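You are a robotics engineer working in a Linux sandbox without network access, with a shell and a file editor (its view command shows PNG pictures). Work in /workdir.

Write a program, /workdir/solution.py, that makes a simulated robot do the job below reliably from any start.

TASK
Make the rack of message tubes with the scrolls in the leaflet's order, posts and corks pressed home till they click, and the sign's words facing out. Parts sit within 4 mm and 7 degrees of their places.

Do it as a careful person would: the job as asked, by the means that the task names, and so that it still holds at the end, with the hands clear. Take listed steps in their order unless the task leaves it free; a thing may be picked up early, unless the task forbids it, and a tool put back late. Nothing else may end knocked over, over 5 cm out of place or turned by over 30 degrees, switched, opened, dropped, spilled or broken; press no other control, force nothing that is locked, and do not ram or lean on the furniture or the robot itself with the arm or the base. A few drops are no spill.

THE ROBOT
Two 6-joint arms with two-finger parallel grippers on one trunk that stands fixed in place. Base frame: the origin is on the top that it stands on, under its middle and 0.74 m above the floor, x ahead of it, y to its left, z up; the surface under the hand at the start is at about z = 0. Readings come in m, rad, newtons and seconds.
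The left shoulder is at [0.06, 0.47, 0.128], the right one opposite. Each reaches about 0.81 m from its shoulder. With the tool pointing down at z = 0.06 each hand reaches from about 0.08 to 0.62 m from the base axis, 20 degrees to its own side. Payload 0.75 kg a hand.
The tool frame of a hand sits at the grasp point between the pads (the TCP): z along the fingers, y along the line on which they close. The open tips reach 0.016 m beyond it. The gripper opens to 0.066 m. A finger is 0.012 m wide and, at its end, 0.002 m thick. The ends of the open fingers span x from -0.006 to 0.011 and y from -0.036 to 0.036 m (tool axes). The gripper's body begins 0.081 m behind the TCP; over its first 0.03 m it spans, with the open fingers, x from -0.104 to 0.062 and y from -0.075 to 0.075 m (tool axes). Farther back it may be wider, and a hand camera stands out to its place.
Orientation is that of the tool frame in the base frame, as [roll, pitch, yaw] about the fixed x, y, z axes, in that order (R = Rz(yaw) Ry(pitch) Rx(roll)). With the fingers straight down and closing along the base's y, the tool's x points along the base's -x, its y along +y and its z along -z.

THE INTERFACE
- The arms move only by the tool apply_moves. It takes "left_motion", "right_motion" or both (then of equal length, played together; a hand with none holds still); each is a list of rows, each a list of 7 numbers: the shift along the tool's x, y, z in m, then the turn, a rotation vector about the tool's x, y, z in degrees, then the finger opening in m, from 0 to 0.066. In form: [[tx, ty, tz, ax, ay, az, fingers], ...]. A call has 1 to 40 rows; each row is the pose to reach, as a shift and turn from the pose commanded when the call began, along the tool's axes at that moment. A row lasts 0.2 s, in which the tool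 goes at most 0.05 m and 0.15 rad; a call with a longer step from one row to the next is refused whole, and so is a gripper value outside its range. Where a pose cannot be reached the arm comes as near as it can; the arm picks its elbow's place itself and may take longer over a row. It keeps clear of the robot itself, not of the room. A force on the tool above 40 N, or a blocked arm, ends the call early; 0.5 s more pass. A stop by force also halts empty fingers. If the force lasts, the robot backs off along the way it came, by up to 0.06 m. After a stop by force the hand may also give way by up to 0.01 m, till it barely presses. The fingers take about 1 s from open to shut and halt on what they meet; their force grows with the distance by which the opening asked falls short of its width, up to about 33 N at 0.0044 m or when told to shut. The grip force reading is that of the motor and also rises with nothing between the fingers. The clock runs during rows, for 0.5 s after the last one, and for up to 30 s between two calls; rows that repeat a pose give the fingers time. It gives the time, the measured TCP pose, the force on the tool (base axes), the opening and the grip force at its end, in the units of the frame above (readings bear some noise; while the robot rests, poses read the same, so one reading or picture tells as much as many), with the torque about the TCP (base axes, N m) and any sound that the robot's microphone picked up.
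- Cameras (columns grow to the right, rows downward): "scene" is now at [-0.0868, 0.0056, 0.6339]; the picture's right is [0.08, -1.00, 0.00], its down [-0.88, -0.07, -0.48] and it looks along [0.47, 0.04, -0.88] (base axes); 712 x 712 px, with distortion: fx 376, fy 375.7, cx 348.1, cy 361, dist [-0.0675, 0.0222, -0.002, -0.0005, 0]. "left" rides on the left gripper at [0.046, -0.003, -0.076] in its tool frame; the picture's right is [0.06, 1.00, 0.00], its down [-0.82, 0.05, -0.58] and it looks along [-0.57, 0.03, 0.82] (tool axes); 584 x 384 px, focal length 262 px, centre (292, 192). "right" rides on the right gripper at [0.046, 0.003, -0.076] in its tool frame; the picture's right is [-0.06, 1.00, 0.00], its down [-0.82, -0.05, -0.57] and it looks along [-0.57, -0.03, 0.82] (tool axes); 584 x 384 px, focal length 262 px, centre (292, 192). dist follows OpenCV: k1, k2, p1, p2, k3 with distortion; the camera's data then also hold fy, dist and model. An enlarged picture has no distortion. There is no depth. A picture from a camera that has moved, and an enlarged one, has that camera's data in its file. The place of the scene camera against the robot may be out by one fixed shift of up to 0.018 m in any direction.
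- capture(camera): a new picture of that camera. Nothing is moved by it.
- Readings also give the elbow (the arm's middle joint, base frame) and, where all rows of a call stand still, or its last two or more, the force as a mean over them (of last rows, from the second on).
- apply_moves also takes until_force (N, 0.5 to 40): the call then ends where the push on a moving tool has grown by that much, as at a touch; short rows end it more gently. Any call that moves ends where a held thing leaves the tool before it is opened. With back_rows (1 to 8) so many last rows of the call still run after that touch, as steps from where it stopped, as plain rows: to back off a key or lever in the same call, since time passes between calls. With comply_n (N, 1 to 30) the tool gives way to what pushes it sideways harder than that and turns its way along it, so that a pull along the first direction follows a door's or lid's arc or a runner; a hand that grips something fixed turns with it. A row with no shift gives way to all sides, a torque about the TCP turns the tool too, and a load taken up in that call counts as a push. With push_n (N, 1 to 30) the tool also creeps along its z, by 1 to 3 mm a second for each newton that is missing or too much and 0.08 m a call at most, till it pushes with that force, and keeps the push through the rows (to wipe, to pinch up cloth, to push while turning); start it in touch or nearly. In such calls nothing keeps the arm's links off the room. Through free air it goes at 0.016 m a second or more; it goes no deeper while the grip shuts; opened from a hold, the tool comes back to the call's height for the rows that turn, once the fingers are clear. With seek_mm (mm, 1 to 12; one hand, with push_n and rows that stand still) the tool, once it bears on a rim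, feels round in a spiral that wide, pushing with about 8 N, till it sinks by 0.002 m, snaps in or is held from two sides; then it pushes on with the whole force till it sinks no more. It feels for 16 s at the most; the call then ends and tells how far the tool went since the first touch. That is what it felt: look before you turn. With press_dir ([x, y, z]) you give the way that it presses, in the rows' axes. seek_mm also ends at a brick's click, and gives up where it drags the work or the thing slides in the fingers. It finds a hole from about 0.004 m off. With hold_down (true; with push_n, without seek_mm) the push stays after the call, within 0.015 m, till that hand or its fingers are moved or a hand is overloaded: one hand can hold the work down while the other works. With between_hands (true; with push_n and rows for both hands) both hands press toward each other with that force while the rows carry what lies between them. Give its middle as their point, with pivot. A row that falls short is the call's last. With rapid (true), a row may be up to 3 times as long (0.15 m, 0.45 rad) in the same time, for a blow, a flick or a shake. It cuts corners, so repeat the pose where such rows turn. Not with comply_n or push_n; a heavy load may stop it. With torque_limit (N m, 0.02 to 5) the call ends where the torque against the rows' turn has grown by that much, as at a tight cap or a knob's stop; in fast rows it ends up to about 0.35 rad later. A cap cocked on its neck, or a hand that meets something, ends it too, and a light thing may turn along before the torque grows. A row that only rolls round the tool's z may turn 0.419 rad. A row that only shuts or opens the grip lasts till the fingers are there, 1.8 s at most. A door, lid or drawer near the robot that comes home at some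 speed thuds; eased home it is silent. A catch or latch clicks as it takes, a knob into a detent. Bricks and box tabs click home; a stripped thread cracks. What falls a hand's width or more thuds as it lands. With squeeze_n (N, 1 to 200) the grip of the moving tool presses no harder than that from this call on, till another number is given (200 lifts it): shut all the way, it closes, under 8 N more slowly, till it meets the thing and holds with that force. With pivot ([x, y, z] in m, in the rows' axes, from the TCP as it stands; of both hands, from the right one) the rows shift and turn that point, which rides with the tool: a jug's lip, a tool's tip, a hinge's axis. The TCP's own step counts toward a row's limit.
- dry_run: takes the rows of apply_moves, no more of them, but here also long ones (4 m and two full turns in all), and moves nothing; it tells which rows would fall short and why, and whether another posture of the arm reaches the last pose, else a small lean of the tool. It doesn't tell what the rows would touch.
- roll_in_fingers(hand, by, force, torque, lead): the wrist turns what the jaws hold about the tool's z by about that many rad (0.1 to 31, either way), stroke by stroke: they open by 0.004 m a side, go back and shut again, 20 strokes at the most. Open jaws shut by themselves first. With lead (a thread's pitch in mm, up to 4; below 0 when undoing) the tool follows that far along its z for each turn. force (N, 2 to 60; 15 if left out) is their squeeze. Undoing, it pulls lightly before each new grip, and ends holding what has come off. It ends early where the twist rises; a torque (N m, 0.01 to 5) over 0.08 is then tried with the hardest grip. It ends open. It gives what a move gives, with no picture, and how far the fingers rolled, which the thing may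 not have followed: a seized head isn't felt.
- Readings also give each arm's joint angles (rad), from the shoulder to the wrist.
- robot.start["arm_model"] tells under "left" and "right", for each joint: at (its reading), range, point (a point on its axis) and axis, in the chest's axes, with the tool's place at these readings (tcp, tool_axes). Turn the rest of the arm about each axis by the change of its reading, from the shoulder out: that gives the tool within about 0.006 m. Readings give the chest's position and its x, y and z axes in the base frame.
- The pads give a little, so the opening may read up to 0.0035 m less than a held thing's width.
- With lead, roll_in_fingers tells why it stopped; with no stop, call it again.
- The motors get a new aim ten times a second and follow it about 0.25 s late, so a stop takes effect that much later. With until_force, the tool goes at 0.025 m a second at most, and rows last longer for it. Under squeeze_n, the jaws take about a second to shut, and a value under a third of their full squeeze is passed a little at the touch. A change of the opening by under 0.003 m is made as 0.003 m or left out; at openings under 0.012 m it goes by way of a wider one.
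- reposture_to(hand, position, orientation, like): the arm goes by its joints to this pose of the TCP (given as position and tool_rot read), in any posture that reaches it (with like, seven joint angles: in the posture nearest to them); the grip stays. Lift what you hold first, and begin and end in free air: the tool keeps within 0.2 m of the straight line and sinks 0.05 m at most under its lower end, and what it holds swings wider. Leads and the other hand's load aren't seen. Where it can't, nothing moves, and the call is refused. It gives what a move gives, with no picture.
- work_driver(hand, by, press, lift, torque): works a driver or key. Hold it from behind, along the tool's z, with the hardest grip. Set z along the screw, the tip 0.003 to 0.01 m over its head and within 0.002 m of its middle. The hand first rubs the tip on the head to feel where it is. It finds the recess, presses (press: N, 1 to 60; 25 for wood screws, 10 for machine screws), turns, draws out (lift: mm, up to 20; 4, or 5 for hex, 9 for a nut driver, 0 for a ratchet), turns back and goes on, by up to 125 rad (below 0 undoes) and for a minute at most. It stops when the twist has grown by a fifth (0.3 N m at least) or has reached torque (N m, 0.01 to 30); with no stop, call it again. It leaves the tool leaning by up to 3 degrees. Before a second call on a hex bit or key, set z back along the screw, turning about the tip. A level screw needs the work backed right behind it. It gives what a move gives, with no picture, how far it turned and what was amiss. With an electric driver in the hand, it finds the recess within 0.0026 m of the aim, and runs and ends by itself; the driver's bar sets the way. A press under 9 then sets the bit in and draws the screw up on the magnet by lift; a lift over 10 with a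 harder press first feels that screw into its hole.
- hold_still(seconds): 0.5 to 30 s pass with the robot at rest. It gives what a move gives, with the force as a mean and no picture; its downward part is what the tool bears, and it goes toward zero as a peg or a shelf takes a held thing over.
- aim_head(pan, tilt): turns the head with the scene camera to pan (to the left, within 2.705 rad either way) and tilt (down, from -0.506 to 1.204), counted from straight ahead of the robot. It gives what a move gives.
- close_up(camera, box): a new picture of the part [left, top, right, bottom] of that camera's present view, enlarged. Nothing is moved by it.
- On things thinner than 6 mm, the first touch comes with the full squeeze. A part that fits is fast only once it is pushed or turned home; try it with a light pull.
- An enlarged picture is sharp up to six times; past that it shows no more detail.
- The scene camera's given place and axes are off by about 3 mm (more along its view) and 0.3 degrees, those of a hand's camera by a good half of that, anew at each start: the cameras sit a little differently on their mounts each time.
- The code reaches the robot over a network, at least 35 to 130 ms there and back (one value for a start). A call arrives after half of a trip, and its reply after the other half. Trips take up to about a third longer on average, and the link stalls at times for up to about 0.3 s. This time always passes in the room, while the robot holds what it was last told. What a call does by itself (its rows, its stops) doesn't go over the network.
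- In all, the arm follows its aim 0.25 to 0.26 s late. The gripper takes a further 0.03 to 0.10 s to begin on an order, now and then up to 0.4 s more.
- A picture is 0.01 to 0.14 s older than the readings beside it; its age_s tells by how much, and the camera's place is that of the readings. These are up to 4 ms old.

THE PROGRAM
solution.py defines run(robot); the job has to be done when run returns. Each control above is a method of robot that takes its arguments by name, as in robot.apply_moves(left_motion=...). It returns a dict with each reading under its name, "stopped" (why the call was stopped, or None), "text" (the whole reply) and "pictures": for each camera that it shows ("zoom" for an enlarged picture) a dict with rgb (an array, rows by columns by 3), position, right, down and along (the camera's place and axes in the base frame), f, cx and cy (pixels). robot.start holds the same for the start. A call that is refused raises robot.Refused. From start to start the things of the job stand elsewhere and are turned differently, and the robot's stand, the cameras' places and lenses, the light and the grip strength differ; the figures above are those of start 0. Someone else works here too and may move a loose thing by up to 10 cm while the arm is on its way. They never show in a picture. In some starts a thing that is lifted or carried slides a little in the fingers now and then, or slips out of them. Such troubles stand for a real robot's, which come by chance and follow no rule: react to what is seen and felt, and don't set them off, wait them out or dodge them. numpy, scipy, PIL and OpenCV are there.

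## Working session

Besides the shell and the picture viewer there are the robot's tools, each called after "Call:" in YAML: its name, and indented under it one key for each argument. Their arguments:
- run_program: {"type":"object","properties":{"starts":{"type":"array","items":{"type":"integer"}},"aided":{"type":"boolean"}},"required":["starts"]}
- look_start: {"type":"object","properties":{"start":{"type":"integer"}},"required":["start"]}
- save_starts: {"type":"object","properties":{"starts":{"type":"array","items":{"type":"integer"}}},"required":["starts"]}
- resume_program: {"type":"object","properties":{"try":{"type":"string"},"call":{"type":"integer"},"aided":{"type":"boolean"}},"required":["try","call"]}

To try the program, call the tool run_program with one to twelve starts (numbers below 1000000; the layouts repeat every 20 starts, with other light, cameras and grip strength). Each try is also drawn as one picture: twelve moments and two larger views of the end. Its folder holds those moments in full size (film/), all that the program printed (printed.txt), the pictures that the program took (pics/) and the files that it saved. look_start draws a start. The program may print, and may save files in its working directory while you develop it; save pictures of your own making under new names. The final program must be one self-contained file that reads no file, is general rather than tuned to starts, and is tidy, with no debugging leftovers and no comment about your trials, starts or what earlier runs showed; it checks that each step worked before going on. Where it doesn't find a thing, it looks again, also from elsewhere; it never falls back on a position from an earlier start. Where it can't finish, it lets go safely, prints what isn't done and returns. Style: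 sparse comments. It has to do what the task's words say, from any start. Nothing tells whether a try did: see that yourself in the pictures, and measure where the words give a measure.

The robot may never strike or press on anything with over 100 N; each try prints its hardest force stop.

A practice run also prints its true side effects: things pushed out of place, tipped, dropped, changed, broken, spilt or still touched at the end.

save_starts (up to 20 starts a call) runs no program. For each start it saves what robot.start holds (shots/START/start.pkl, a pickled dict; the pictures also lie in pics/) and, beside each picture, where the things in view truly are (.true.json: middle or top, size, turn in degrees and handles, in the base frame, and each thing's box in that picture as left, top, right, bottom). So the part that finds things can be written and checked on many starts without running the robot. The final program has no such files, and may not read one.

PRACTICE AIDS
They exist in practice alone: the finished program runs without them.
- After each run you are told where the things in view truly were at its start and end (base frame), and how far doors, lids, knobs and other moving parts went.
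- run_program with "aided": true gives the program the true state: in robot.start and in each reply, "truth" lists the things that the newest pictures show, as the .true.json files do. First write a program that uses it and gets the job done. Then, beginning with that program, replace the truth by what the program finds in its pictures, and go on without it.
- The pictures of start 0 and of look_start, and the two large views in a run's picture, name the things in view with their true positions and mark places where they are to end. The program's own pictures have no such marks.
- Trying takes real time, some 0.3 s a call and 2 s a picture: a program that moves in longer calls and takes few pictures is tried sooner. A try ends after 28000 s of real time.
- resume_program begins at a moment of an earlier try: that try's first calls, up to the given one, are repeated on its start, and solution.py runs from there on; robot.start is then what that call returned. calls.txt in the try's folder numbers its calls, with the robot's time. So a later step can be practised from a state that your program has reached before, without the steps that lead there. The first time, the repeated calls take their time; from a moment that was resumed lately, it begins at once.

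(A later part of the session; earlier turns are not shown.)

```bash
cd /workdir; cat src/a_geometry.py src/b_things.py src/c_view.py
```

```text
"""Builds the rack of message tubes that the leaflet shows.

All poses are in the frame of the cutting mat (origin on the table under its middle). The mat's
printed grid tells where each camera truly is, and the hand cameras so calibrate the arms.
"""
import copy
import itertools

import cv2
import numpy as np
from numpy.linalg import inv, norm
from scipy.optimize import linear_sum_assignment
from scipy.spatial.transform import Rotation

UP = np.array([0.0, 0.0, 1.0])
DEG = np.pi / 180


class Setback(Exception):
    """Something didn't go as planned; a new look and a new try may mend it."""


class NoRoom(Setback):
    """The hand can't get at a thing in the planned way."""


class Trouble(Exception):
    """The job can't go on."""


# ---------------------------------------------------------------- geometry

def unit(v):
    return v / (norm(v, axis=-1, keepdims=True) + 1e-12)


def turn(axis, angle):
    angle = np.asarray(angle, float)
    i, j = (axis + 1) % 3, (axis + 2) % 3
    R = np.zeros(angle.shape + (3, 3))
    R[..., axis, axis] = 1
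    R[..., i, i] = R[..., j, j] = np.cos(angle)
    R[..., j, i], R[..., i, j] = np.sin(angle), -np.sin(angle)
    return R


def rot(vector):
    return Rotation.from_rotvec(np.array(vector, float)).as_matrix()


def frame(p=(0, 0, 0), R=np.eye(3)):
    p = np.asarray(p, float)
    T = np.zeros(np.broadcast_shapes(p.shape[:-1], R.shape[:-2]) + (4, 4))
    T[..., :3, :3], T[..., :3, 3], T[..., 3, 3] = R, p, 1
    return T


def nudged(T, x):
    return frame(T[..., :3, 3] + x[..., :3], rot(x[..., 3:6]) @ T[..., :3, :3])


def offset(A, B):
    """The nudge that takes pose B to pose A."""
    R = A[..., :3, :3] @ np.swapaxes(B[..., :3, :3], -1, -2)
    return np.concatenate([A[..., :3, 3] - B[..., :3, 3], Rotation.from_matrix(R).as_rotvec()], -1)


def lifted(T, dz):
    return frame(np.multiply.outer(dz, UP)) @ T


def levelled(T, z):
    return frame([*T[:2, 3], z], turn(2, np.arctan2(T[1, 0], T[0, 0])))


def carry(T, points):
    return points @ np.swapaxes(T[..., :3, :3], -1, -2) + T[..., None, :3, 3]


def lattice(*axes):
    return np.stack(np.meshgrid(*axes, indexing='ij'), -1).reshape(-1, len(axes))


def segment(a, b, step):
    """Edges are rows of a point and a direction."""
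    a, b = np.array(a, float), np.array(b, float)
    n = max(2, int(norm(b - a) / step))
    return np.c_[a + (b - a) * (np.arange(n)[:, None] + 0.5) / n, np.tile(unit(b - a), (n, 1))]


def rectangle(x, y, half_x, half_y, z, step):
    corners = [(x + i * half_x, y + j * half_y, z) for i, j in ((-1, 1), (-1, -1), (1, -1), (1, 1))]
    return np.vstack([segment(corners[k - 1], corners[k], step) for k in range(4)])


def circle(x, y, r, z, step):
    a = np.linspace(0, 2 * np.pi, max(8, int(2 * np.pi * r / step)), endpoint=False)
    return np.c_[x + r * np.cos(a), y + r * np.sin(a), z + 0 * a, -np.sin(a), np.cos(a), 0 * a]


def placed(T, edges):
    return np.c_[carry(T, edges[:, :3]), edges[:, 3:] @ T[:3, :3].T]


def solve(residual, prior, scale, x=None, rounds=4):
    """Robust least squares with a prior about zero; gives the solution and the data's information."""
    x = np.zeros(len(prior)) if x is None else x
    for _ in range(rounds):
        r = residual(x)
        J = np.stack([(residual(x + e * 1e-5) - r) / 1e-5 for e in np.eye(len(x))], 1)
        w = 1 / (1 + (r / scale) ** 2) ** 2 / scale ** 2
        info = J.T @ (J * w[:, None])
        x = x - np.linalg.solve(info + prior, J.T @ (w * r) + prior @ x)
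    return x, info


def weights(*sigmas):
    return np.diag(1 / np.hstack(sigmas) ** 2)


# ---------------------------------------------------------------- the things of the job

MAT_HALF, MAT_TOP = np.array([0.16, 0.40]), 0.010
GRID_PITCH, TABLE_END = 0.010, 0.605
ROW_X, POCKETS, STUDS = 0.008, np.arange(2, -3, -1) * 0.040, (0.110, -0.110)
SLOT_X = -0.026
BASE_HEIGHT, POCKET_DEPTH, SLOT_DEPTH = 0.016, 0.006, 0.006
POST_BODY, SOCKET_RADIUS = 0.040, 0.0042

# A solid is (radius or box half sizes, bottom, top); a hole is (x, y, radius) in the top face.
SOLIDS = {
    'post': [(0.009, 0, POST_BODY), (0.004, POST_BODY, 0.050)],
    'tube': [(0.01275, 0, 0.085)],
    'cork': [(0.008, 0, 0.009), (0.0125, 0.009, 0.0205)],
    'scroll': [(0.0065, 0, 0.066)],
    'plate': [((0.022, 0.125), 0, 0.006)],
    'sign': [((0.0025, 0.040), 0, 0.030)],
    'base': [((0.036, 0.125), 0, BASE_HEIGHT)],
    'tube block': [((0.022, 0.125), 0, 0.016)],
    'scroll block': [((0.018, 0.115), 0, 0.022)],
    'leaflet': [((0.001, 0.2125), 0, 0.302)],
    'plate stand': [((0.015, 0.004), 0, 0.008)],
    'sign stand': [((0.012, 0.026), 0, 0.010)],
}
HOLES = {
    'plate': [(0, y, 0.0134) for y in POCKETS] + [(0, y, 0.005) for y in STUDS],
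    'base': [(ROW_X, y, 0.0134) for y in POCKETS],
    'tube block': [(0, k * 0.050, 0.0135) for k in range(-2, 3)],
    'scroll block': [(0, k * 0.047, 0.0075) for k in range(-2, 3)],
}
TUBE_WALLS = [(0.01275, 0.002, 0.085), (0.010, 0.004, 0.085)]
ROUND = ('post', 'tube', 'cork', 'scroll')
UNLIKE_ENDS = ROUND[:3]
# The turns that leave a thing's outline nearly as it was.
FLIPS = {kind: frame([0, 0, z], turn(0, np.pi))
         for kind, z in (('post', POST_BODY), ('tube', 0.085), ('cork', 0.0205), ('scroll', 0.066))}


class Thing:
    """A thing with its origin at its bottom; it moves along with its bearer, a hand or another thing."""
    surety, doubtful = 0.03, False

    def __init__(self, kind, pose, hue=None):
        self.kind, self.hue = kind, hue
        self.bearer, self.seat, self.riders = None, pose, []
        self.solids = SOLIDS[kind]
        self.length = self.solids[-1][2]
        self.radius = max(np.ravel(s[0])[0] for s in self.solids)

    @property
    def pose(self):
        return self.bearer.pose @ self.seat if self.bearer else self.seat

    @pose.setter
    def pose(self, T):
        self.seat = inv(self.bearer.pose) @ T if self.bearer else T

    def rest_on(self, bearer, pose):
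        self.bearer = bearer
        self.pose = pose

    def at(self, x=0.0, y=0.0, z=0.0):
        return self.pose[:3] @ [x, y, z, 1]

    @property
    def middle(self):
        return self.at(z=self.length / 2)

    @property
    def standing(self):
        return self.pose[2, 2] > 0.9

    def hides(self, eye, points, grow=-0.0003):
        """Which of the points the thing hides from the eye."""
        back = inv(self.pose)
        P = carry(back, points)
        d = carry(back, eye[None]) - P
        d = np.where(abs(d) < 1e-9, 1e-9, d)
        hidden = np.zeros(len(P), bool)
        for size, bottom, top in self.solids:
            spans = [((bottom - grow - P[:, 2]) / d[:, 2], (top + grow - P[:, 2]) / d[:, 2])]
            if self.kind in ROUND:
                a = (d[:, :2] ** 2).sum(1)
                b = (d[:, :2] * P[:, :2]).sum(1) / a
                s = np.sqrt(np.maximum(b * b - ((P[:, :2] ** 2).sum(1) - (size + grow) ** 2) / a, 0))
                spans.append((-b - s, -b + s))
            else:
                spans += [((-h - grow - P[:, k]) / d[:, k], (h + grow - P[:, k]) / d[:, k])
                          for k, h in enumerate(size)]
            spans = np.sort(spans, 1)
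            hidden |= np.maximum(spans[:, 0].max(0), 0) < np.minimum(spans[:, 1].min(0), 1)
        return hidden

    def contour(self, eye, step=0.002):
        """The edges that show from the eye, in the thing's own frame."""
        e = carry(inv(self.pose), eye[None])[0]
        edges = [circle(*hole, self.length, step) for hole in HOLES.get(self.kind, [])]
        for size, bottom, top in TUBE_WALLS if self.kind == 'tube' else self.solids:
            if self.kind in ROUND:
                spread = np.arccos(min(1, size / (norm(e[:2]) + 1e-9)))
                sides = [size * np.array([np.cos(a), np.sin(a)])
                         for a in np.arctan2(e[1], e[0]) + np.array([-spread, spread])]
                edges += [circle(0, 0, size, z, step) for z in (bottom, top)]
            else:
                sides = lattice([-1, 1], [-1, 1]) * size
                edges += [rectangle(0, 0, *size, z, 2 * step) for z in (bottom, top)]
            edges += [segment((*p, bottom), (*p, top), step) for p in sides]
        if self.kind == 'post':
            edges.append(circle(0, 0, SOCKET_RADIUS, 0, step / 2))
        if self.kind == 'base':
            edges.append(rectangle(SLOT_X, 0, 0.00275, 0.0405, self.length, 2 * step))
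        edges = np.vstack(edges + [placed(t.seat, t.contour(eye, 2 * step)) for t in self.riders])
        if self.kind == 'tube':
            return edges
        return edges[~self.hides(eye, carry(self.pose, edges[:, :3]), -0.0001)]

    def corners(self):
        """Points whose hull is the thing, in its own frame."""
        rims = [circle(0, 0, size, z, 0.006) if self.kind in ROUND else rectangle(0, 0, *size, z, 0.008)
                for size, *ends in self.solids for z in ends]
        return np.vstack(rims)[:, :3]

    def footprints(self):
        """Rows of x, y, yaw, half length, half width, corner radius, top."""
        if self.kind in ROUND and abs(self.pose[2, 2]) > 0.9:
            return [(*self.at(z=(bottom + top) / 2)[:2], 0, 0, 0, r, max(self.at(z=bottom)[2], self.at(z=top)[2]))
                    for r, bottom, top in self.solids]
        if self.kind == 'leaflet':
            yaw, half = np.arctan2(-self.pose[0, 1], self.pose[1, 1]), self.solids[0][0][1]
            return [(*(self.at(z=z)[:2] + [0.1, 0]), yaw, 0.1, half, 0, self.at(z=z + 0.03)[2])
                    for z in np.arange(0, self.length, 0.03)]
        P = carry(self.pose, self.corners())
        (x, y), (w, h), angle = cv2.minAreaRect(P[:, :2].astype('f4') * 1000)
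        return [(x / 1000, y / 1000, angle * DEG, w / 2000, h / 2000, 0, P[:, 2].max())]


def lowest(thing, pose=None):
    return carry(thing.pose if pose is None else pose, thing.corners())[:, 2].min()


def hidden_by(things, eye, points, grow=-0.0003):
    hidden = np.zeros(len(points), bool)
    for thing in things:
        hidden |= thing.hides(eye, points, grow)
    return hidden


def distances(footprints, points):
    """Distance of each point from the nearest of the upright columns."""
    nearest = np.full(points.shape[:-1], 1.0)
    lo, hi = points.reshape(-1, 3).min(0), points.reshape(-1, 3).max(0)
    for x, y, yaw, half_x, half_y, r, top in footprints:
        reach = np.hypot(half_x, half_y) + r + 0.04
        if top + 0.04 < lo[2] or (lo[:2] - reach > (x, y)).any() or (hi[:2] + reach < (x, y)).any():
            continue
        dx, dy = points[..., 0] - x, points[..., 1] - y
        c, s = np.cos(yaw), np.sin(yaw)
        u, v = abs(c * dx + s * dy) - half_x, abs(c * dy - s * dx) - half_y
        side = np.hypot(np.maximum(u, 0), np.maximum(v, 0)) + np.minimum(np.maximum(u, v), 0) - r
        above = points[..., 2] - top
        d = np.hypot(np.maximum(side, 0), np.maximum(above, 0)) + np.minimum(np.maximum(side, above), 0)
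        nearest = np.minimum(nearest, d)
    return nearest


def floor_at(xy):
    return np.where((abs(xy[..., :2]) < MAT_HALF).all(-1), MAT_TOP, 0.0)


# ---------------------------------------------------------------- pictures

# The step in red, green and blue from the mat to what lies beside or on it.
OFF_MAT = np.array([-1, 0.5, 0.5])


def stated_pose(picture):
    u, _, v = np.linalg.svd(np.c_[picture['right'], picture['down'], picture['along']])
    return frame(picture['position'], u @ v)


def stitch(pictures, f):
    """Joins enlarged pictures of one camera into one."""
    centres = np.array([[p['cx'], p['cy']] for p in pictures])
    sizes = np.array([p['rgb'].shape[1::-1] for p in pictures])
    scales = np.array([[f / p['f']] for p in pictures])
    lo, hi = (-centres * scales).min(0), ((sizes - centres) * scales).max(0)
    total = 0
    for p, centre, size, k in zip(pictures, centres, sizes, scales[:, 0]):
        ramps = [np.minimum(np.arange(n), np.arange(n)[::-1]) for n in size[::-1]]
        w = np.minimum.outer(*ramps).astype('f4')[..., None]
        M = np.c_[np.eye(2) * k, -lo - 0.5 - k * (centre - 0.5)]
        total = total + cv2.warpAffine(np.dstack([p['rgb'] * w, w]), M, tuple((hi - lo).astype(int)))
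    rgb = (total[..., :3] / (total[..., 3:] + 1e-3) + 0.5).astype('u1')
    return dict(pictures[0], f=f, cx=-lo[0], cy=-lo[1], rgb=rgb)


def summit(score, weight):
    """Sub-sample offset from the middle, and height, of the best peak of each row."""
    inner = score[:, 1:-1]
    peaks = (inner >= score[:, :-2]) & (inner >= score[:, 2:])
    i = np.argmax(inner * peaks * weight[1:-1], 1) + 1
    a, b, c = (score[np.arange(len(score)), i + k] for k in (-1, 0, 1))
    shift = np.clip(0.5 * (a - c) / np.minimum(a - 2 * b + c, -1e-9), -0.5, 0.5)
    return i + shift - score.shape[1] // 2, b * (b >= a) * (b >= c)


class View:
    def __init__(self, picture, pose):
        self.pose, self.f, self.rgb = pose, picture['f'], picture['rgb']
        self.centre = np.array([picture['cx'], picture['cy']]) - 0.5
        self.size = np.array(self.rgb.shape[1::-1])
        self.image = cv2.GaussianBlur(self.rgb.astype('f4'), (0, 0), 0.7)
        log = np.log(self.image + 8)
        self.grey = log.mean(2)
        self.warmth = log[..., 0] - log[..., 2]
        self.green = log[..., 1] - (log[..., 0] + log[..., 2]) / 2
        self.teal = np.clip((log[..., 1:].mean(2) - log[..., 0] - 0.15) / 0.2, 0, 1)
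        self.free = cv2.erode((self.rgb.max(2) > 0).astype('f4'), np.ones((3, 3)))
        self.tones = self.likeness = None

    @property
    def eye(self):
        return self.pose[:3, 3]

    def project(self, points, pose=None):
        pose = self.pose if pose is None else pose
        d = (points - pose[:3, 3]) @ pose[:3, :3]
        return d[..., :2] / np.maximum(d[..., 2:], 1e-3) * self.f + self.centre

    def rays(self, uv):
        return np.concatenate([(uv - self.centre) / self.f, np.ones(uv.shape[:-1] + (1,))], -1) @ self.pose[:3, :3].T

    def on_level(self, uv, z):
        d = self.rays(uv)
        return self.eye + d * ((z - self.eye[2]) / np.minimum(d[..., 2:], -1e-3))

    def sample(self, image, uv):
        flat = np.clip(uv.reshape(-1, 2), -10, 1e4).astype('f4')
        padded = np.pad(flat, ((0, 1024 - len(flat) % 1024), (0, 0))).reshape(-1, 1024, 2)
        out = cv2.remap(image, padded, None, cv2.INTER_LINEAR, borderMode=cv2.BORDER_CONSTANT)
        return out.reshape((-1,) + image.shape[2:])[:len(flat)].reshape(uv.shape[:-1] + image.shape[2:])

    def blot(self, mask, points):
        """Clears the outline of the points in the mask."""
        points = points[(points - self.eye) @ self.pose[:3, 2] > 0.01]
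        if len(points) > 2:
            cv2.fillConvexPoly(mask, cv2.convexHull(self.project(points).astype('i4')), 0)

    def unmasked(self):
        view = copy.copy(self)
        view.free = np.pad(np.ones_like(self.free)[1:-1, 1:-1], 1)
        return view

    def sees(self, points):
        return self.sample(self.free, self.project(points)) > 0.9

    def across(self, edges):
        """Each edge's pixel, its tangent and normal there, and the pixels to a millimetre along it."""
        uv = self.project(edges[:, :3])
        t = self.project(edges[:, :3] + edges[:, 3:] * 1e-3) - uv
        return uv, unit(t), unit(t)[:, ::-1] * [1, -1], norm(t, axis=1)

    def profiles(self, edges, reach, colour=None):
        """The steps in colour along a line across each edge; also the lines' offsets, middles and normals."""
        uv, t, n, _ = self.across(edges)
        step = max(1, reach / 20)
        s = np.arange(-int(reach / step) - 2, int(reach / step) + 3) * step
        line = uv[:, None] + s[:, None] * n[:, None]
        p = sum(self.sample(self.image, line + k * t[:, None]) for k in (-1.5, 0, 1.5)) / 3
        d = (p[:, 2:] - p[:, :-2]) / (p.mean((1, 2), keepdims=True) + 10)
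        if colour is None:
            grey = d.mean(2, keepdims=True)
            score = np.hypot(1.4 * grey[..., 0], 2.5 * norm(d - grey, axis=2))
        else:
            score = d @ colour
        free = self.sample(self.free, line) > 0.9
        return score * (free[:, 2:] & free[:, :-2]), s[1:-1], uv, n

    def find_edges(self, edges, reach, colour=None):
        """The strength, pixel and normal of the best step in colour near each edge."""
        score, s, uv, n = self.profiles(edges, reach, colour)
        shift, strength = summit(score, np.exp(-0.5 * (s / reach) ** 2))
        return strength, uv + n * (shift * (s[1] - s[0]))[:, None], n

    def find_grid(self, reach):
        """Points of the mat's lines, their pixels, and normals scaled to millimetres."""
        uv, t, n, along = self.across(GRID)
        wide = abs(((self.project(GRID[:, :3] + GRID[:, [4, 3, 5]] * 1e-3) - uv) * n).sum(1))
        clean = cv2.erode(self.teal * self.free, np.ones((5, 5)))
        keep = (self.sample(clean, uv) > 0.9) & (wide > 0.55) & (wide < 8)
        P, uv, t, n, along, wide = (a[keep] for a in (GRID[:, :3], uv, t, n, along, wide))
        s = np.arange(-15, 16) * 0.4
        line = uv[:, None] + s[:, None] * (n * wide[:, None])[:, None]
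        p = sum(self.sample(self.grey, line + k * (t * along[:, None])[:, None]) for k in np.linspace(-3, 3, 5)) / 5
        p = (p[:, 2:] + p[:, 1:-1] + p[:, :-2]) / 3
        ridge = p[:, 4:-4] - np.maximum(p[:, 8:], p[:, :-8]) / 2 - (p[:, 8:] + p[:, :-8]) / 4
        shift, height = summit(ridge, np.exp(-0.5 * (s[5:-5] / reach) ** 2))
        ok = height > 0.004
        return P[ok], (uv + n * (shift * 0.4 * wide)[:, None])[ok], (n / wide[:, None])[ok]

    def shows_mat(self, points, things):
        Q = self.eye + (points - self.eye) * (MAT_TOP - self.eye[2]) / (points[:, 2:] - self.eye[2])
        return (abs(Q[:, :2]) < MAT_HALF).all(1) & ~hidden_by(things, self.eye, Q, 0)

    def mat_border(self, things):
        """The edges of the mat's visible part, all with the mat on the same hand."""
        edges = [rectangle(0, 0, *MAT_HALF, MAT_TOP, 0.006)]
        edges += [placed(t.pose, rectangle(0, 0, *t.solids[0][0], z, 0.004))
                  for t in things if t.kind not in ROUND for z in (0, t.length)]
        edges = np.vstack(edges)
        aside = unit(np.cross(edges[:, 3:], self.eye - edges[:, :3])) * 0.0005
        a, b = (self.shows_mat(edges[:, :3] + k * aside, things) for k in (1, -1))
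        edges[a, 3:] *= -1
        return edges[a != b]

    def match_mat(self, covariance, things):
        """Moves the camera till the mat's colour lies where it should (cross-entropy search)."""
        uv = lattice(np.arange(4, self.size[0], 10), np.arange(4, self.size[1], 10))
        uv = uv[self.free[uv[:, 1], uv[:, 0]] > 0.5]
        label, rays = self.teal[uv[:, 1], uv[:, 0]] * 2 - 1, self.rays(uv)
        random = np.random.default_rng(0)
        mean, spread, prior = np.zeros(6), covariance, inv(covariance)

        def cells(xy):
            return xy[..., ::-1] / 0.004 + [300, 200]

        for _ in range(7):
            eye = self.eye + mean[:3]
            expected = np.zeros((400, 600), 'f4')
            patches = [(lattice([-1, 1], [-1, 1]) * MAT_HALF, 2)]
            for P in (carry(t.pose, t.corners()) for t in things):
                patches.append(((eye + (P - eye) * (MAT_TOP - eye[2]) / np.minimum(P[:, 2:] - eye[2], -0.02))[:, :2], 0))
            for xy, value in patches:
                cv2.fillConvexPoly(expected, cv2.convexHull((cells(xy) * 8).astype('i4')), value, 8, 3)
            X = random.multivariate_normal(mean, spread, 300)
            X[0] = mean
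            D, p = rays @ np.swapaxes(rot(X[:, 3:]), 1, 2), self.eye + X[:, :3]
            Q = p[:, None, :2] + D[..., :2] * ((MAT_TOP - p[:, 2:]) / np.minimum(D[..., 2], -1e-3))[..., None]
            agree = (self.sample(cv2.GaussianBlur(expected, (0, 0), 1), cells(Q)) * label).sum(1)
            best = X[np.argsort(0.5 * ((X @ prior) * X).sum(1) - agree / 4)[:25]]
            mean, spread = best.mean(0), 1.5 * np.cov(best.T) + 0.08 * spread
        self.pose = nudged(self.pose, mean)

    def miscount(self, things):
        """The shift by whole lines of the grid that lays the mat's border best on the picture."""
        edges = self.mat_border(things)
        shifts = lattice([0, -1, 1], [0, -1, 1], [0]) * GRID_PITCH
        agree = np.array([(self.find_edges(edges - np.r_[shift, 0, 0, 0], 2, OFF_MAT)[0] > 0.06).sum() for shift in shifts])
        return shifts[np.argmax(agree) if agree.max() > 1.15 * agree[0] + 8 else 0]

    def locate(self, covariance, things, border_reaches=()):
        """Finds the camera's pose from the mat; gives the fit's information, or None if it is poor."""
        start, prior = self.pose, inv(covariance)
        x = np.zeros(6)

        def misfit(x):
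            return ((self.project(P, nudged(start, x)) - q) * n).sum(1)

        for reach in border_reaches:
            edges = self.mat_border(things)
            strength, q, n = self.find_edges(edges, reach, OFF_MAT)
            P, q, n = (a[strength > 0.06] for a in (edges[:, :3], q, n))
            x, _ = solve(misfit, prior, reach / 2, x)
            self.pose = nudged(start, x)
        for reach in (2.5, 1.5, 1, 1):
            P, q, n = self.find_grid(reach)
            x, info = solve(misfit, prior, reach / 2, x)
            self.pose = nudged(start, x)
        if len(P) > 80 and np.mean(abs(misfit(x)) < 0.5) > 0.84:
            shift = self.miscount(things)
            if border_reaches or not shift.any():
                self.pose = frame(shift) @ self.pose
                return info
        self.pose = start
        return None


def mat_grid():
    xs, ys = (np.arange(1 - n, n) * GRID_PITCH for n in np.round(MAT_HALF / GRID_PITCH))
    along_y = lattice(xs, ys[:-1] + GRID_PITCH / 2, [MAT_TOP], [0], [1], [0])
    along_x = lattice(xs[:-1] + GRID_PITCH / 2, ys, [MAT_TOP], [1], [0], [0])
    return np.vstack([along_y, along_x])


GRID = mat_grid()
```

```bash
cd /workdir; cat src/f_plan.py src/g_site.py
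```

```text
# ---------------------------------------------------------------- planning

# The height on a thing that is gripped, and the tool's z at which that point lies.
GRIP_POINT = {'post': (0.029, 0.008), 'tube': (0.074, 0.007), 'cork': (0.0165, 0.0115), 'scroll': (0.059, 0.009),
              'plate': (0.003, 0.0125), 'sign': (0.027, 0.0135)}
# The height that is gripped where the fingers come from the thing's foot.
FOOT_GRIP = {'post': 0.020, 'tube': 0.011, 'cork': 0.012, 'scroll': 0.020}
OPENING = {'post': 0.028, 'tube': 0.035, 'cork': 0.035, 'scroll': 0.024, 'plate': 0.056, 'sign': 0.0125}
PAD_X = 0.003
PITCHES = np.array([-180, -150, -135, -120, -90, -55, -45, -35, -25, -12, 0, 12, 22, 32, 42, 52, 60, 90, 120, 135, 150]) * DEG
TRANSFER_COST = 2.5
# With the elbow straighter than this, the joints' friction reads as a force that may stop the arm.
STRETCHED = 0.8
# By how much the middle of a route may go up, and in toward the shoulder.
DETOURS = ((0, 0), (0.02, 0), (0.04, 0.03), (0.06, 0.07), (0.08, 0.12), (0.10, 0.2), (0.02, -0.04), (0.05, -0.08))


def holds_for(kind):
    """Poses of a thing in the tool frame; at pitch 0 the fingers point at its top."""
    height, depth = GRIP_POINT[kind]
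    if kind in ROUND:
        shallow = max(depth, FINGER_TIP - 0.35 * SOLIDS[kind][0][0] - 0.001)
        grips = [(FOOT_GRIP[kind] if abs(p) > 2 else height, shallow if abs(p) > 0.5 else depth, turn(1, np.pi + p))
                 for p in PITCHES]
    else:
        grips = [(height, depth, turn(1, np.pi + p) @ turn(2, s * np.pi / 2)) for p in PITCHES[7:14] for s in (1, -1)]
    return np.array([frame([PAD_X, 0, z], R) @ frame([0, 0, -h]) for h, z, R in grips])


def pokes_for(kind):
    """Poses of a thing in the tool frame that have the lowest corner of the shut fingers on its top."""
    turns = holds_for(kind)[:, :3, :3]
    turns = turns[turns[:, 2, 2] < -0.8]
    tips = lattice([PAD_X], [0], [FINGER_TIP]) - np.outer(np.sign(turns[:, 0, 2].round(3)), [0.005, 0, 0])
    return frame(tips, turns) @ frame([0, 0, -SOLIDS[kind][-1][2]])


def spins(kind, pose):
    """The poses that look the same as this one."""
    if kind not in ROUND:
        return pose @ frame(R=turn(2, np.array([0, np.pi] if kind == 'plate' else [0])))
    if abs(pose[2, 2]) > 0.9:
        return pose @ frame(R=turn(2, np.arange(36) * 10 * DEG))
    level = unit(np.cross(UP, pose[:3, 2]))
    flat = frame(pose[:3, 3], np.c_[np.cross(level, pose[:3, 2]), level, pose[:3, 2]])
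    return flat @ frame(R=turn(2, np.add.outer([0, 180], [0, -12, 12, -25, 25]).ravel() * DEG))


def end_on(holds):
    """The cost of holds in which the hand's camera looks along the thing, and so can't tell where its foot is."""
    return 4 * np.exp(-(norm(np.cross(holds[:, :3, 2], [-0.48, 0, 0.88]), axis=1) / 0.3) ** 2)


class Space:
    """What the grippers must keep off, the tool poses that have failed, and the height that clears the parts."""

    def __init__(self, things, fixed, mishaps):
        self.mishaps = mishaps
        self.footprints = fixed + [row for t in things for row in t.footprints()]
        self.clear = 0.022 + max([0.06] + [row[-1] for t in things if t.kind != 'leaflet' for row in t.footprints()])

    def hover(self, tools, low=1.0):
        """Raises the tool poses till the fingers and the lowest point of their load clear the parts."""
        return lifted(tools, np.maximum(self.clear - np.minimum(low, tools[..., 2, 3] - 0.018), 0.02))

    def rate(self, arms, thing, pose, holds, care=1.0):
        """For each arm and hold, the cost of coming straight down to the thing at that pose, and the best tool pose."""
        tools = spins(thing.kind, pose) @ inv(holds)[:, None]
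        hovers = self.hover(tools, lowest(thing, pose))
        cost = []
        for arm in arms:
            q, above = arm.joints_for(tools), arm.joints_for(hovers)
            ok = arm.reaches(q) & arm.reaches(above) & (abs(q - above).max(-1) < 1.2) & (tools[..., 2, 2] < -0.45)
            strain = 0.6 * q[..., 3] ** 2 + 0.04 * q[..., 5] ** 2 + np.exp((STRETCHED - above[..., 2]) / 0.1)
            turning = 0.04 * ((tools - arm.pose)[..., :3, :3] ** 2).sum((-1, -2))
            cost.append(np.where(ok, strain + turning + 2 * care * (1 + tools[..., 2, 2]), np.inf))
        cost = np.array(cost) + sum(2 * np.exp(-(((tools - T) * [2.5, 2.5, 4, 18]) ** 2).sum((-1, -2))) for T in self.mishaps)
        ok = np.isfinite(cost).any(0)
        if ok.any():
            points, margin = gripper_points(OPENING[thing.kind])
            P = carry(tools[ok], points)
            room = (distances(self.footprints, P) - margin).min(1)
            ground = (distances([(0, 0, 0, *MAT_HALF, 0, MAT_TOP), (0, 0, 0, 9, 9, 0, 0)], P) - margin).min(1)
            cost[:, ok] += np.exp(np.minimum(1.2 - room / 0.003 + 2 * (room < 0.001), 9)) + np.exp(np.minimum(-ground / 0.001, 9))
            cost[:, ok] += np.where((room > -0.002) & (ground > -0.0015), 0, np.inf)
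        return cost.min(-1), tools[np.arange(len(holds)), cost.argmin(-1)]

    def spots(self, count):
        """Free places well apart, in the scene camera's sight."""
        xy = lattice(np.arange(-0.22, 0.03, 0.01), np.arange(-0.37, 0.375, 0.01))
        low, high = (distances(self.footprints, np.c_[xy, np.full(len(xy), z)]) for z in (0.0, 0.05))
        worth = np.minimum(low, 0.05) + np.minimum(high, 0.06) - 0.03 * abs(xy[:, 1]) - 0.02 * (floor_at(xy) == 0)
        free = (low > 0.024) & (abs((abs(xy) - MAT_HALF).max(1)) > 0.028)
        found = []
        while free.any() and len(found) < count:
            i = np.argmax(np.where(free, worth, -1))
            found.append((np.r_[xy[i], floor_at(xy[i])], min(low[i], abs((abs(xy[i]) - MAT_HALF).max()))))
            free &= norm(xy - xy[i], axis=1) > 0.075
        return found

    def resting_poses(self, thing, upright):
        """Poses in which the thing may be put down for a while: on its foot, or else in the other ways."""
        spots = self.spots(12)
        if upright:
            return [frame(p) for p, _ in spots] if thing.kind != 'scroll' else []
        roomy = [p for p, room in spots if room > thing.length / 2 + 0.012][:4]
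        lying = [frame(p + thing.radius * UP, turn(2, a * DEG) @ turn(1, np.pi / 2)) @ frame([0, 0, -thing.length / 2])
                 for p in roomy for a in range(0, 360, 60)]
        if thing.kind == 'cork':
            return [frame(p + thing.length * UP, turn(0, np.pi)) for p in roomy] + lying
        return lying

    def route(self, arm, goal):
        """Joint vias from the arm's aim to the goal that keep the gripper and its load off the things."""
        points, margin = gripper_points(max(arm.opening, 0.03))
        if arm.held:
            load = carry(arm.held.seat, arm.held.corners())
            points, margin = np.vstack([points, load]), np.r_[margin, np.zeros(len(load))]
        best = None
        for up, inward in DETOURS:
            between = np.linspace(arm.aim, goal, 5)[1:-1]
            T = arm.tool(between)
            vias = arm.joints_for(frame(up * UP + inward * unit((arm.shoulder - T[:, :3, 3]) * [1, 1, 0])) @ T)
            vias = [between[1]] if not up else list(vias[arm.reaches(vias) & (abs(vias - between).max(1) < 1.2)])
            path = np.vstack([np.linspace(a, b, 8) for a, b in zip([arm.aim] + vias, vias + [goal])])[2:-2]
            room = (distances(self.footprints, carry(lifted(arm.tool(path), -0.008), points)) - margin).min()
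            room -= 0.01 * (~arm.off_wall(path)).sum()
            if best is None or room > best[0] + 0.002:
                best = room, vias + [goal]
            if room > 0.008:
                break
        return best[1]


def plan(site, things, goal, care=1.0, regrip=False):
    """The first move on the cheapest way of one of the things to the goal, or with no goal onto its foot at a free spot.

    Gives the cost, the thing, the arm, the hold and the pose to take it to.
    """
    first, arms = things[0], site.arms
    holds = holds_for(first.kind)
    if first.bearer in arms:
        holds = np.vstack([holds, first.seat[None]])
        picks = np.full((1, len(arms), len(holds)), np.inf)
        picks[0, arms.index(first.bearer), -1] = 0
    else:
        picks = np.array([site.space(t).rate(arms, t, t.pose, holds)[0] for t in things])
    space = site.space(*things[:len(things) == 1])
    later = site.space(first.bearer in arms and first, ahead=True)
    ends = [goal] if goal is not None else later.resting_poses(first, True)
    poses, costs = [], []
    for stage in range(3 if first.kind in ROUND and np.isfinite(picks).any() else 1):
        more = ends if stage == 0 else later.resting_poses(first, stage == 1)
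        poses += more
        costs += [space.rate(arms, first, pose, holds, care if stage == 0 else 1.0)[0] for pose in more]
        table = np.array(costs).reshape(-1, len(arms), len(holds))
        if goal is not None and first.kind in ROUND:
            table[0] += end_on(holds)
            table[0, :, -1] += 20 * regrip
        to_go = np.where(np.arange(len(poses)) < len(ends), 0, np.inf)
        for _ in range(4):
            onward = table + to_go[:, None, None]
            via = TRANSFER_COST + (table + onward.min(0, initial=np.inf)).min((1, 2))
            to_go = np.minimum(to_go, via)
        total = picks + onward.min(0, initial=np.inf)
        if total.min() < picks.min() + (stage + 1) * (TRANSFER_COST + 1.5 * stage):
            break
    if not np.isfinite(total).any():
        return np.inf, None, None, None, None
    t, a, h = np.unravel_index(total.argmin(), total.shape)
    return total.min(), things[t], arms[a], holds[h], poses[onward[:, a, h].argmin()]


# ---------------------------------------------------------------- the workplace

WORK_AREA = (np.array([-0.27, -0.52]), np.array([0.28, 0.54]))
# The robot's trunk and its arms' feet, in its own frame: x, y, radius, top.
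ROBOT_BODY = [(0.03, 0, 0.03, 0.7), (0.03, 0, 0.055, 0.03)]
ROBOT_BODY += [(0.06, y, r, top) for y in (0.47, -0.47) for r, top in ((0.125, 0.03), (0.08, 0.2))]
# Footprints of the wall at the table's right end, and of what is kept beyond its left end.
NEIGHBOURS = [(0, side * (TABLE_END + 0.2), 0, 0.7, 0.2, 0, top) for side, top in ((-1, 1.0), (1, 0.07))]
FLAT_THINGS = ('base', 'plate', 'tube block', 'scroll block', 'sign')
PARTS = {'post': 2, 'plate': 1, 'tube': 5, 'scroll': 5, 'cork': 5, 'sign': 1}
TUBE_SEAT = BASE_HEIGHT - POCKET_DEPTH
SEAT_HEIGHT = {'post': BASE_HEIGHT, 'plate': BASE_HEIGHT + POST_BODY, 'tube': TUBE_SEAT, 'scroll': TUBE_SEAT + 0.004,
               'cork': TUBE_SEAT + 0.076, 'sign': BASE_HEIGHT - SLOT_DEPTH}
# Where on the leaflet its fifth picture shows the scrolls' upper ends.
PRINTED_SCROLLS = np.linspace([0, 0.183, 0.150], [0, 0.128, 0.143], 5)
HEAD_POSES = ((0.0, 0.9), (0.08, 0.8), (-0.08, 1.0))
# Places of the left hand over the mat (x, y, azimuth, tilt) from which its camera surveys it.
TOUR = np.array([(-0.10, 0.22, 0, 0), (0.06, 0.25, 0, 0.1), (-0.03, 0.08, -1.5, 0.45), (0.0, 0.28, 1.4, 0),
                 (-0.02, 0.2, 2.0, -0.2)])


class Site:
    """What is known of the table, and the looking that keeps it so."""

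    def __init__(self, robot):
        self.robot, self.things, self.stands = Link(robot), [], []
        self.surveys, self.attempt, self.mishaps = 0, 0, []
        self.arms = [Arm(self.robot, side) for side in ('left', 'right')]
        self.origin = np.eye(4)

    def all(self, kind):
        return [t for t in self.things if t.kind == kind]

    def one(self, kind):
        if not self.all(kind):
            raise Setback('the %s is not to be seen' % kind)
        return self.all(kind)[0]

    def loose(self, kind, hue=None):
        """The parts at hand; doubtful ones count only after another search has found no better."""
        things = [t for t in self.all(kind) if t.bearer is not self.base and hue in (None, t.hue)]
        return [t for t in things if not t.doubtful] or things * (self.attempt > 0)

    def mounted(self, kind, y):
        return next((t for t in self.all(kind) if t.bearer is self.base and abs(t.seat[1, 3] - y) < 0.015), None)

    def place(self, kind, y=0.0):
        """Where such a part ends."""
        return self.base.pose @ frame([SLOT_X if kind == 'sign' else ROW_X, y, SEAT_HEIGHT[kind]])

    def forget(self, thing):
        """Leaves it to the next survey to find the thing."""
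        thing.rest_on(None, thing.pose)
        if thing.kind in ROUND:
            self.things.remove(thing)

    def space(self, *without, ahead=False):
        """The room as it is without some things, or as it will be with the rack built."""
        body = [(*(self.origin @ [x, y, 0, 1])[:2], 0, 0, 0, r, top) for x, y, r, top in ROBOT_BODY]
        things = [t for t in self.things if t not in without] + self.stands
        if ahead:
            things += [Thing('plate', self.place('plate'))] + [Thing('cork', self.place('cork', y)) for y in POCKETS]
        return Space(things, body + NEIGHBOURS, self.mishaps)

    def travel(self, arm, joints):
        for other in self.arms:
            if other is not arm:
                self.park(other)
        arm.sweep(self.space(arm.held).route(arm, joints))

    def park(self, arm):
        if not arm.parked:
            arm.sweep(self.space(arm.held).route(arm, arm.rest))
            arm.aim = arm.rest

    def zoom(self, points, eye):
        """An enlarged picture of the scene camera that takes in the points."""
        d = carry(inv(eye), points)
        uv = d[:, :2] / d[:, 2:]
        middle, half = (uv.min(0) + uv.max(0)) / 2, np.ptp(uv, axis=0).max() / 2
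        k1, k2 = self.raw.get('dist', [0, 0])[:2]
        r2 = middle @ middle
        centre = middle * (1 + k1 * r2 + k2 * r2 ** 2) * self.raw['f'] + [self.raw['cx'], self.raw['cy']]
        size = self.raw['rgb'].shape[0]
        half = np.clip(half * self.raw['f'], size / 12, size / 2 - 1)
        centre = np.clip(centre, half, size - half)
        box = np.r_[centre - half, centre + half].round().astype(int).tolist()
        return self.robot('close_up', camera='scene', box=box)['pictures']['zoom']

    def watch(self, *things):
        """Views of the things by the camera of the hand that is out, and last a close one by the scene camera."""
        views = [arm.look(self.things) for arm in self.arms if not arm.parked]
        points = np.vstack([carry(t.pose, t.corners()) for t in things])
        view = View(self.zoom(points.mean(0) + 1.12 * (points - points.mean(0)), self.eye), self.eye)
        for arm in self.arms:
            arm.mask(view, body=True)
        return views + [view]

    def panorama(self):
        (x0, y0), (x1, y1) = WORK_AREA
        strips = [lattice([x0, x1], [y], [0, 0.04]) for y in np.linspace(y0, y1, 7)[1::2]]
        pictures = [self.zoom(np.vstack([s, s + [0, 0.06, 0], s - [0, 0.06, 0]]), self.eye) for s in strips]
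        self.scene = View(stitch(pictures, np.median([p['f'] for p in pictures])), self.eye)
        return self.scene

    def tour(self, arm):
        """Views by a hand's camera, from other places at each survey."""
        views = []
        shift = np.sin(self.surveys * np.array([2.4, 1.3, 4.1, 0.9])) * [0.04, 0.06, 0.5, 0.1]
        for x, y, azimuth, tilt in TOUR + shift:
            joints = arm.joints_for(frame([x, y * arm.sign, 0.21], pointing(azimuth * arm.sign, tilt)))
            if arm.reaches(joints):
                self.travel(arm, joints)
                arm.play([arm.aim])
                views.append(arm.look(self.things, wide=True))
        return [view for view in views if view.located]

    def orient(self):
        """Finds the mat and the larger things, and reads the leaflet; turns the head where one of them fails."""
        for arm in self.arms:
            arm.reset()
        for pan, tilt in HEAD_POSES:
            self.robot('aim_head', pan=pan, tilt=tilt)
            self.raw = self.robot('capture', camera='scene')['pictures']['scene']
            try:
                self.find_mat()
                for kind in FLAT_THINGS:
                    self.things += find([self.scene], kind, 1, (-MAT_HALF, MAT_HALF), self.things)
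                self.base = self.one('base')
                self.stands = [Thing(kind + ' stand', levelled(self.one(kind).pose @ frame([0, y, 0]), MAT_TOP))
                               for kind, y in (('plate', -0.06), ('plate', 0.06), ('sign', 0))]
                return self.find_scrolls()
            except Setback as why:
                print('looking again:', why)
        raise Trouble("the things on the table can't be made out")

    def find_mat(self):
        stated = stated_pose(self.raw)
        view = View(self.zoom(lattice([0.12, 0.72], [-0.45, 0.45], [0, 0.1]), stated), stated)
        xs, ys = np.arange(0, 0.8, 0.003), np.arange(-0.7, 0.7, 0.003)
        cells = lattice(xs, ys, [MAT_TOP])
        teal = view.sample(view.teal * (view.green > 0.12), view.project(cells)).reshape(len(xs), len(ys)) > 0.5
        teal = cv2.morphologyEx(teal.astype('u1'), cv2.MORPH_OPEN, np.ones((3, 3)))
        count, labels, stats, _ = cv2.connectedComponentsWithStats(teal)
        if count < 2:
            raise Setback('the mat is not to be seen')
        centre, _, angle = cv2.minAreaRect(cells[labels.ravel() == 1 + stats[1:, 4].argmax(), :2].astype('f4'))
        view.pose = inv(frame([*centre, 0], turn(2, ((angle + 45) % 90 - 45) * DEG))) @ stated
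        view.locate(inv(weights([0.02] * 3, [0.02] * 3)), [], (16, 8, 4, 2))
        self.eye = view.pose
        if self.panorama().locate(inv(weights([0.01] * 3, [0.01] * 3)), [], (10, 4)) is None:
            raise Setback("the mat's grid can't be made out")
        self.eye = view.pose = self.scene.pose
        origin = self.eye @ inv(stated)
        yaw = turn(2, np.arctan2(origin[1, 0], origin[0, 0]))
        self.origin = frame((self.eye[:3, 3] - yaw @ stated[:3, 3]) * [1, 1, 0], yaw)
        for arm in self.arms:
            arm.origin = self.origin
        self.things = find_leaflet(view)

    def find_scrolls(self):
        block = self.one('scroll block')
        for scroll in in_block('scroll', None, [block]):
            upper = carry(scroll.pose, lattice([0], [-0.002, 0, 0.002], np.linspace(0.042, 0.058, 8)))
            scroll.hue = tuple(np.median(self.scene.sample(tones(self.scene), self.scene.project(upper)), 0))
            scroll.rest_on(block, scroll.pose)
            self.things.append(scroll)
        self.hues = self.in_order(np.array([t.hue for t in self.all('scroll')]))

    def in_order(self, hues):
        """Sorts the scrolls' colours as the leaflet prints them, from left to right."""
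        sheet = self.one('leaflet').pose
        view = View(self.zoom(carry(sheet, PRINTED_SCROLLS), self.eye), self.eye)
        shifts = lattice([0], *[np.arange(-0.005, 0.0051, 0.001)] * 2)
        spots = shifts[:, None, None] + PRINTED_SCROLLS[:, None] + lattice([0], [-0.001, 0, 0.001], [-0.002, 0, 0.002])
        printed = view.sample(np.dstack([view.warmth, view.green]), view.project(carry(sheet, spots))).mean(2)
        printed -= printed.mean(1, keepdims=True)
        printed, real = printed[(printed ** 2).sum((1, 2)).argmax()], hues - hues.mean(0)
        unlike = norm(printed[:, None] / printed.std() - real / real.std(), axis=2)
        order = linear_sum_assignment(unlike)[1]
        if (unlike.argmin(1) != order).sum() > 1:
            raise Setback("the scrolls' order can't be read")
        return [tuple(hues[k]) for k in order]

    def survey(self):
        """Checks the things that aren't yet in the rack, and finds anew those that are not where they were."""
        views = [self.panorama() if self.surveys else self.scene] + [v for arm in self.arms for v in self.tour(arm)]
        self.surveys += 1
        for thing in [t for t in self.things if not t.bearer and t.kind != 'leaflet']:
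            if not thing.doubtful and any(
                    refit(thing, witnesses(thing, views), self.things, rest_prior(thing), reach) > enough(thing, 0.45)
                    for reach in ((0.005,) if thing.kind in ROUND else (0.005, 0.02))):
                continue
            self.forget(thing)
            if thing.kind not in ROUND and not thing.riders:
                others = [t for t in self.things if thing not in (t, t.bearer)]
                for found in find(views, thing.kind, 1, WORK_AREA, others):
                    thing.pose = found.pose
        for kind in ('tube', 'post', 'cork'):
            self.search(views, kind, None, PARTS[kind] - len(self.all(kind)))
        for hue in self.hues:
            self.search(views, 'scroll', hue, 1 - sum(t.hue == hue for t in self.things))

    def search(self, views, kind, hue, missing):
        """Looks for missing parts in one view after the other, as one may be hidden from the scene camera."""
        weak = []
        for lead in views:
            order = [lead] + [view for view in views if view is not lead]
            for thing in find(order, kind, missing, WORK_AREA, self.things + self.stands, hue) if missing > 0 else []:
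                thing.doubtful = thing.score < enough(thing, TRUSTED_SCORE)
                (weak if thing.doubtful else self.things).append(thing)
                missing -= not thing.doubtful
                thing.surety = 0.1 * thing.standing
                refit_ends(thing, witnesses(thing, order), self.things, rest_prior(thing), 0.004)
        for thing in sorted(weak, key=lambda t: -t.score):
            if missing > 0 and not any(clash(views[0], thing, other) for other in self.things):
                self.things.append(thing)
                missing -= 1
```

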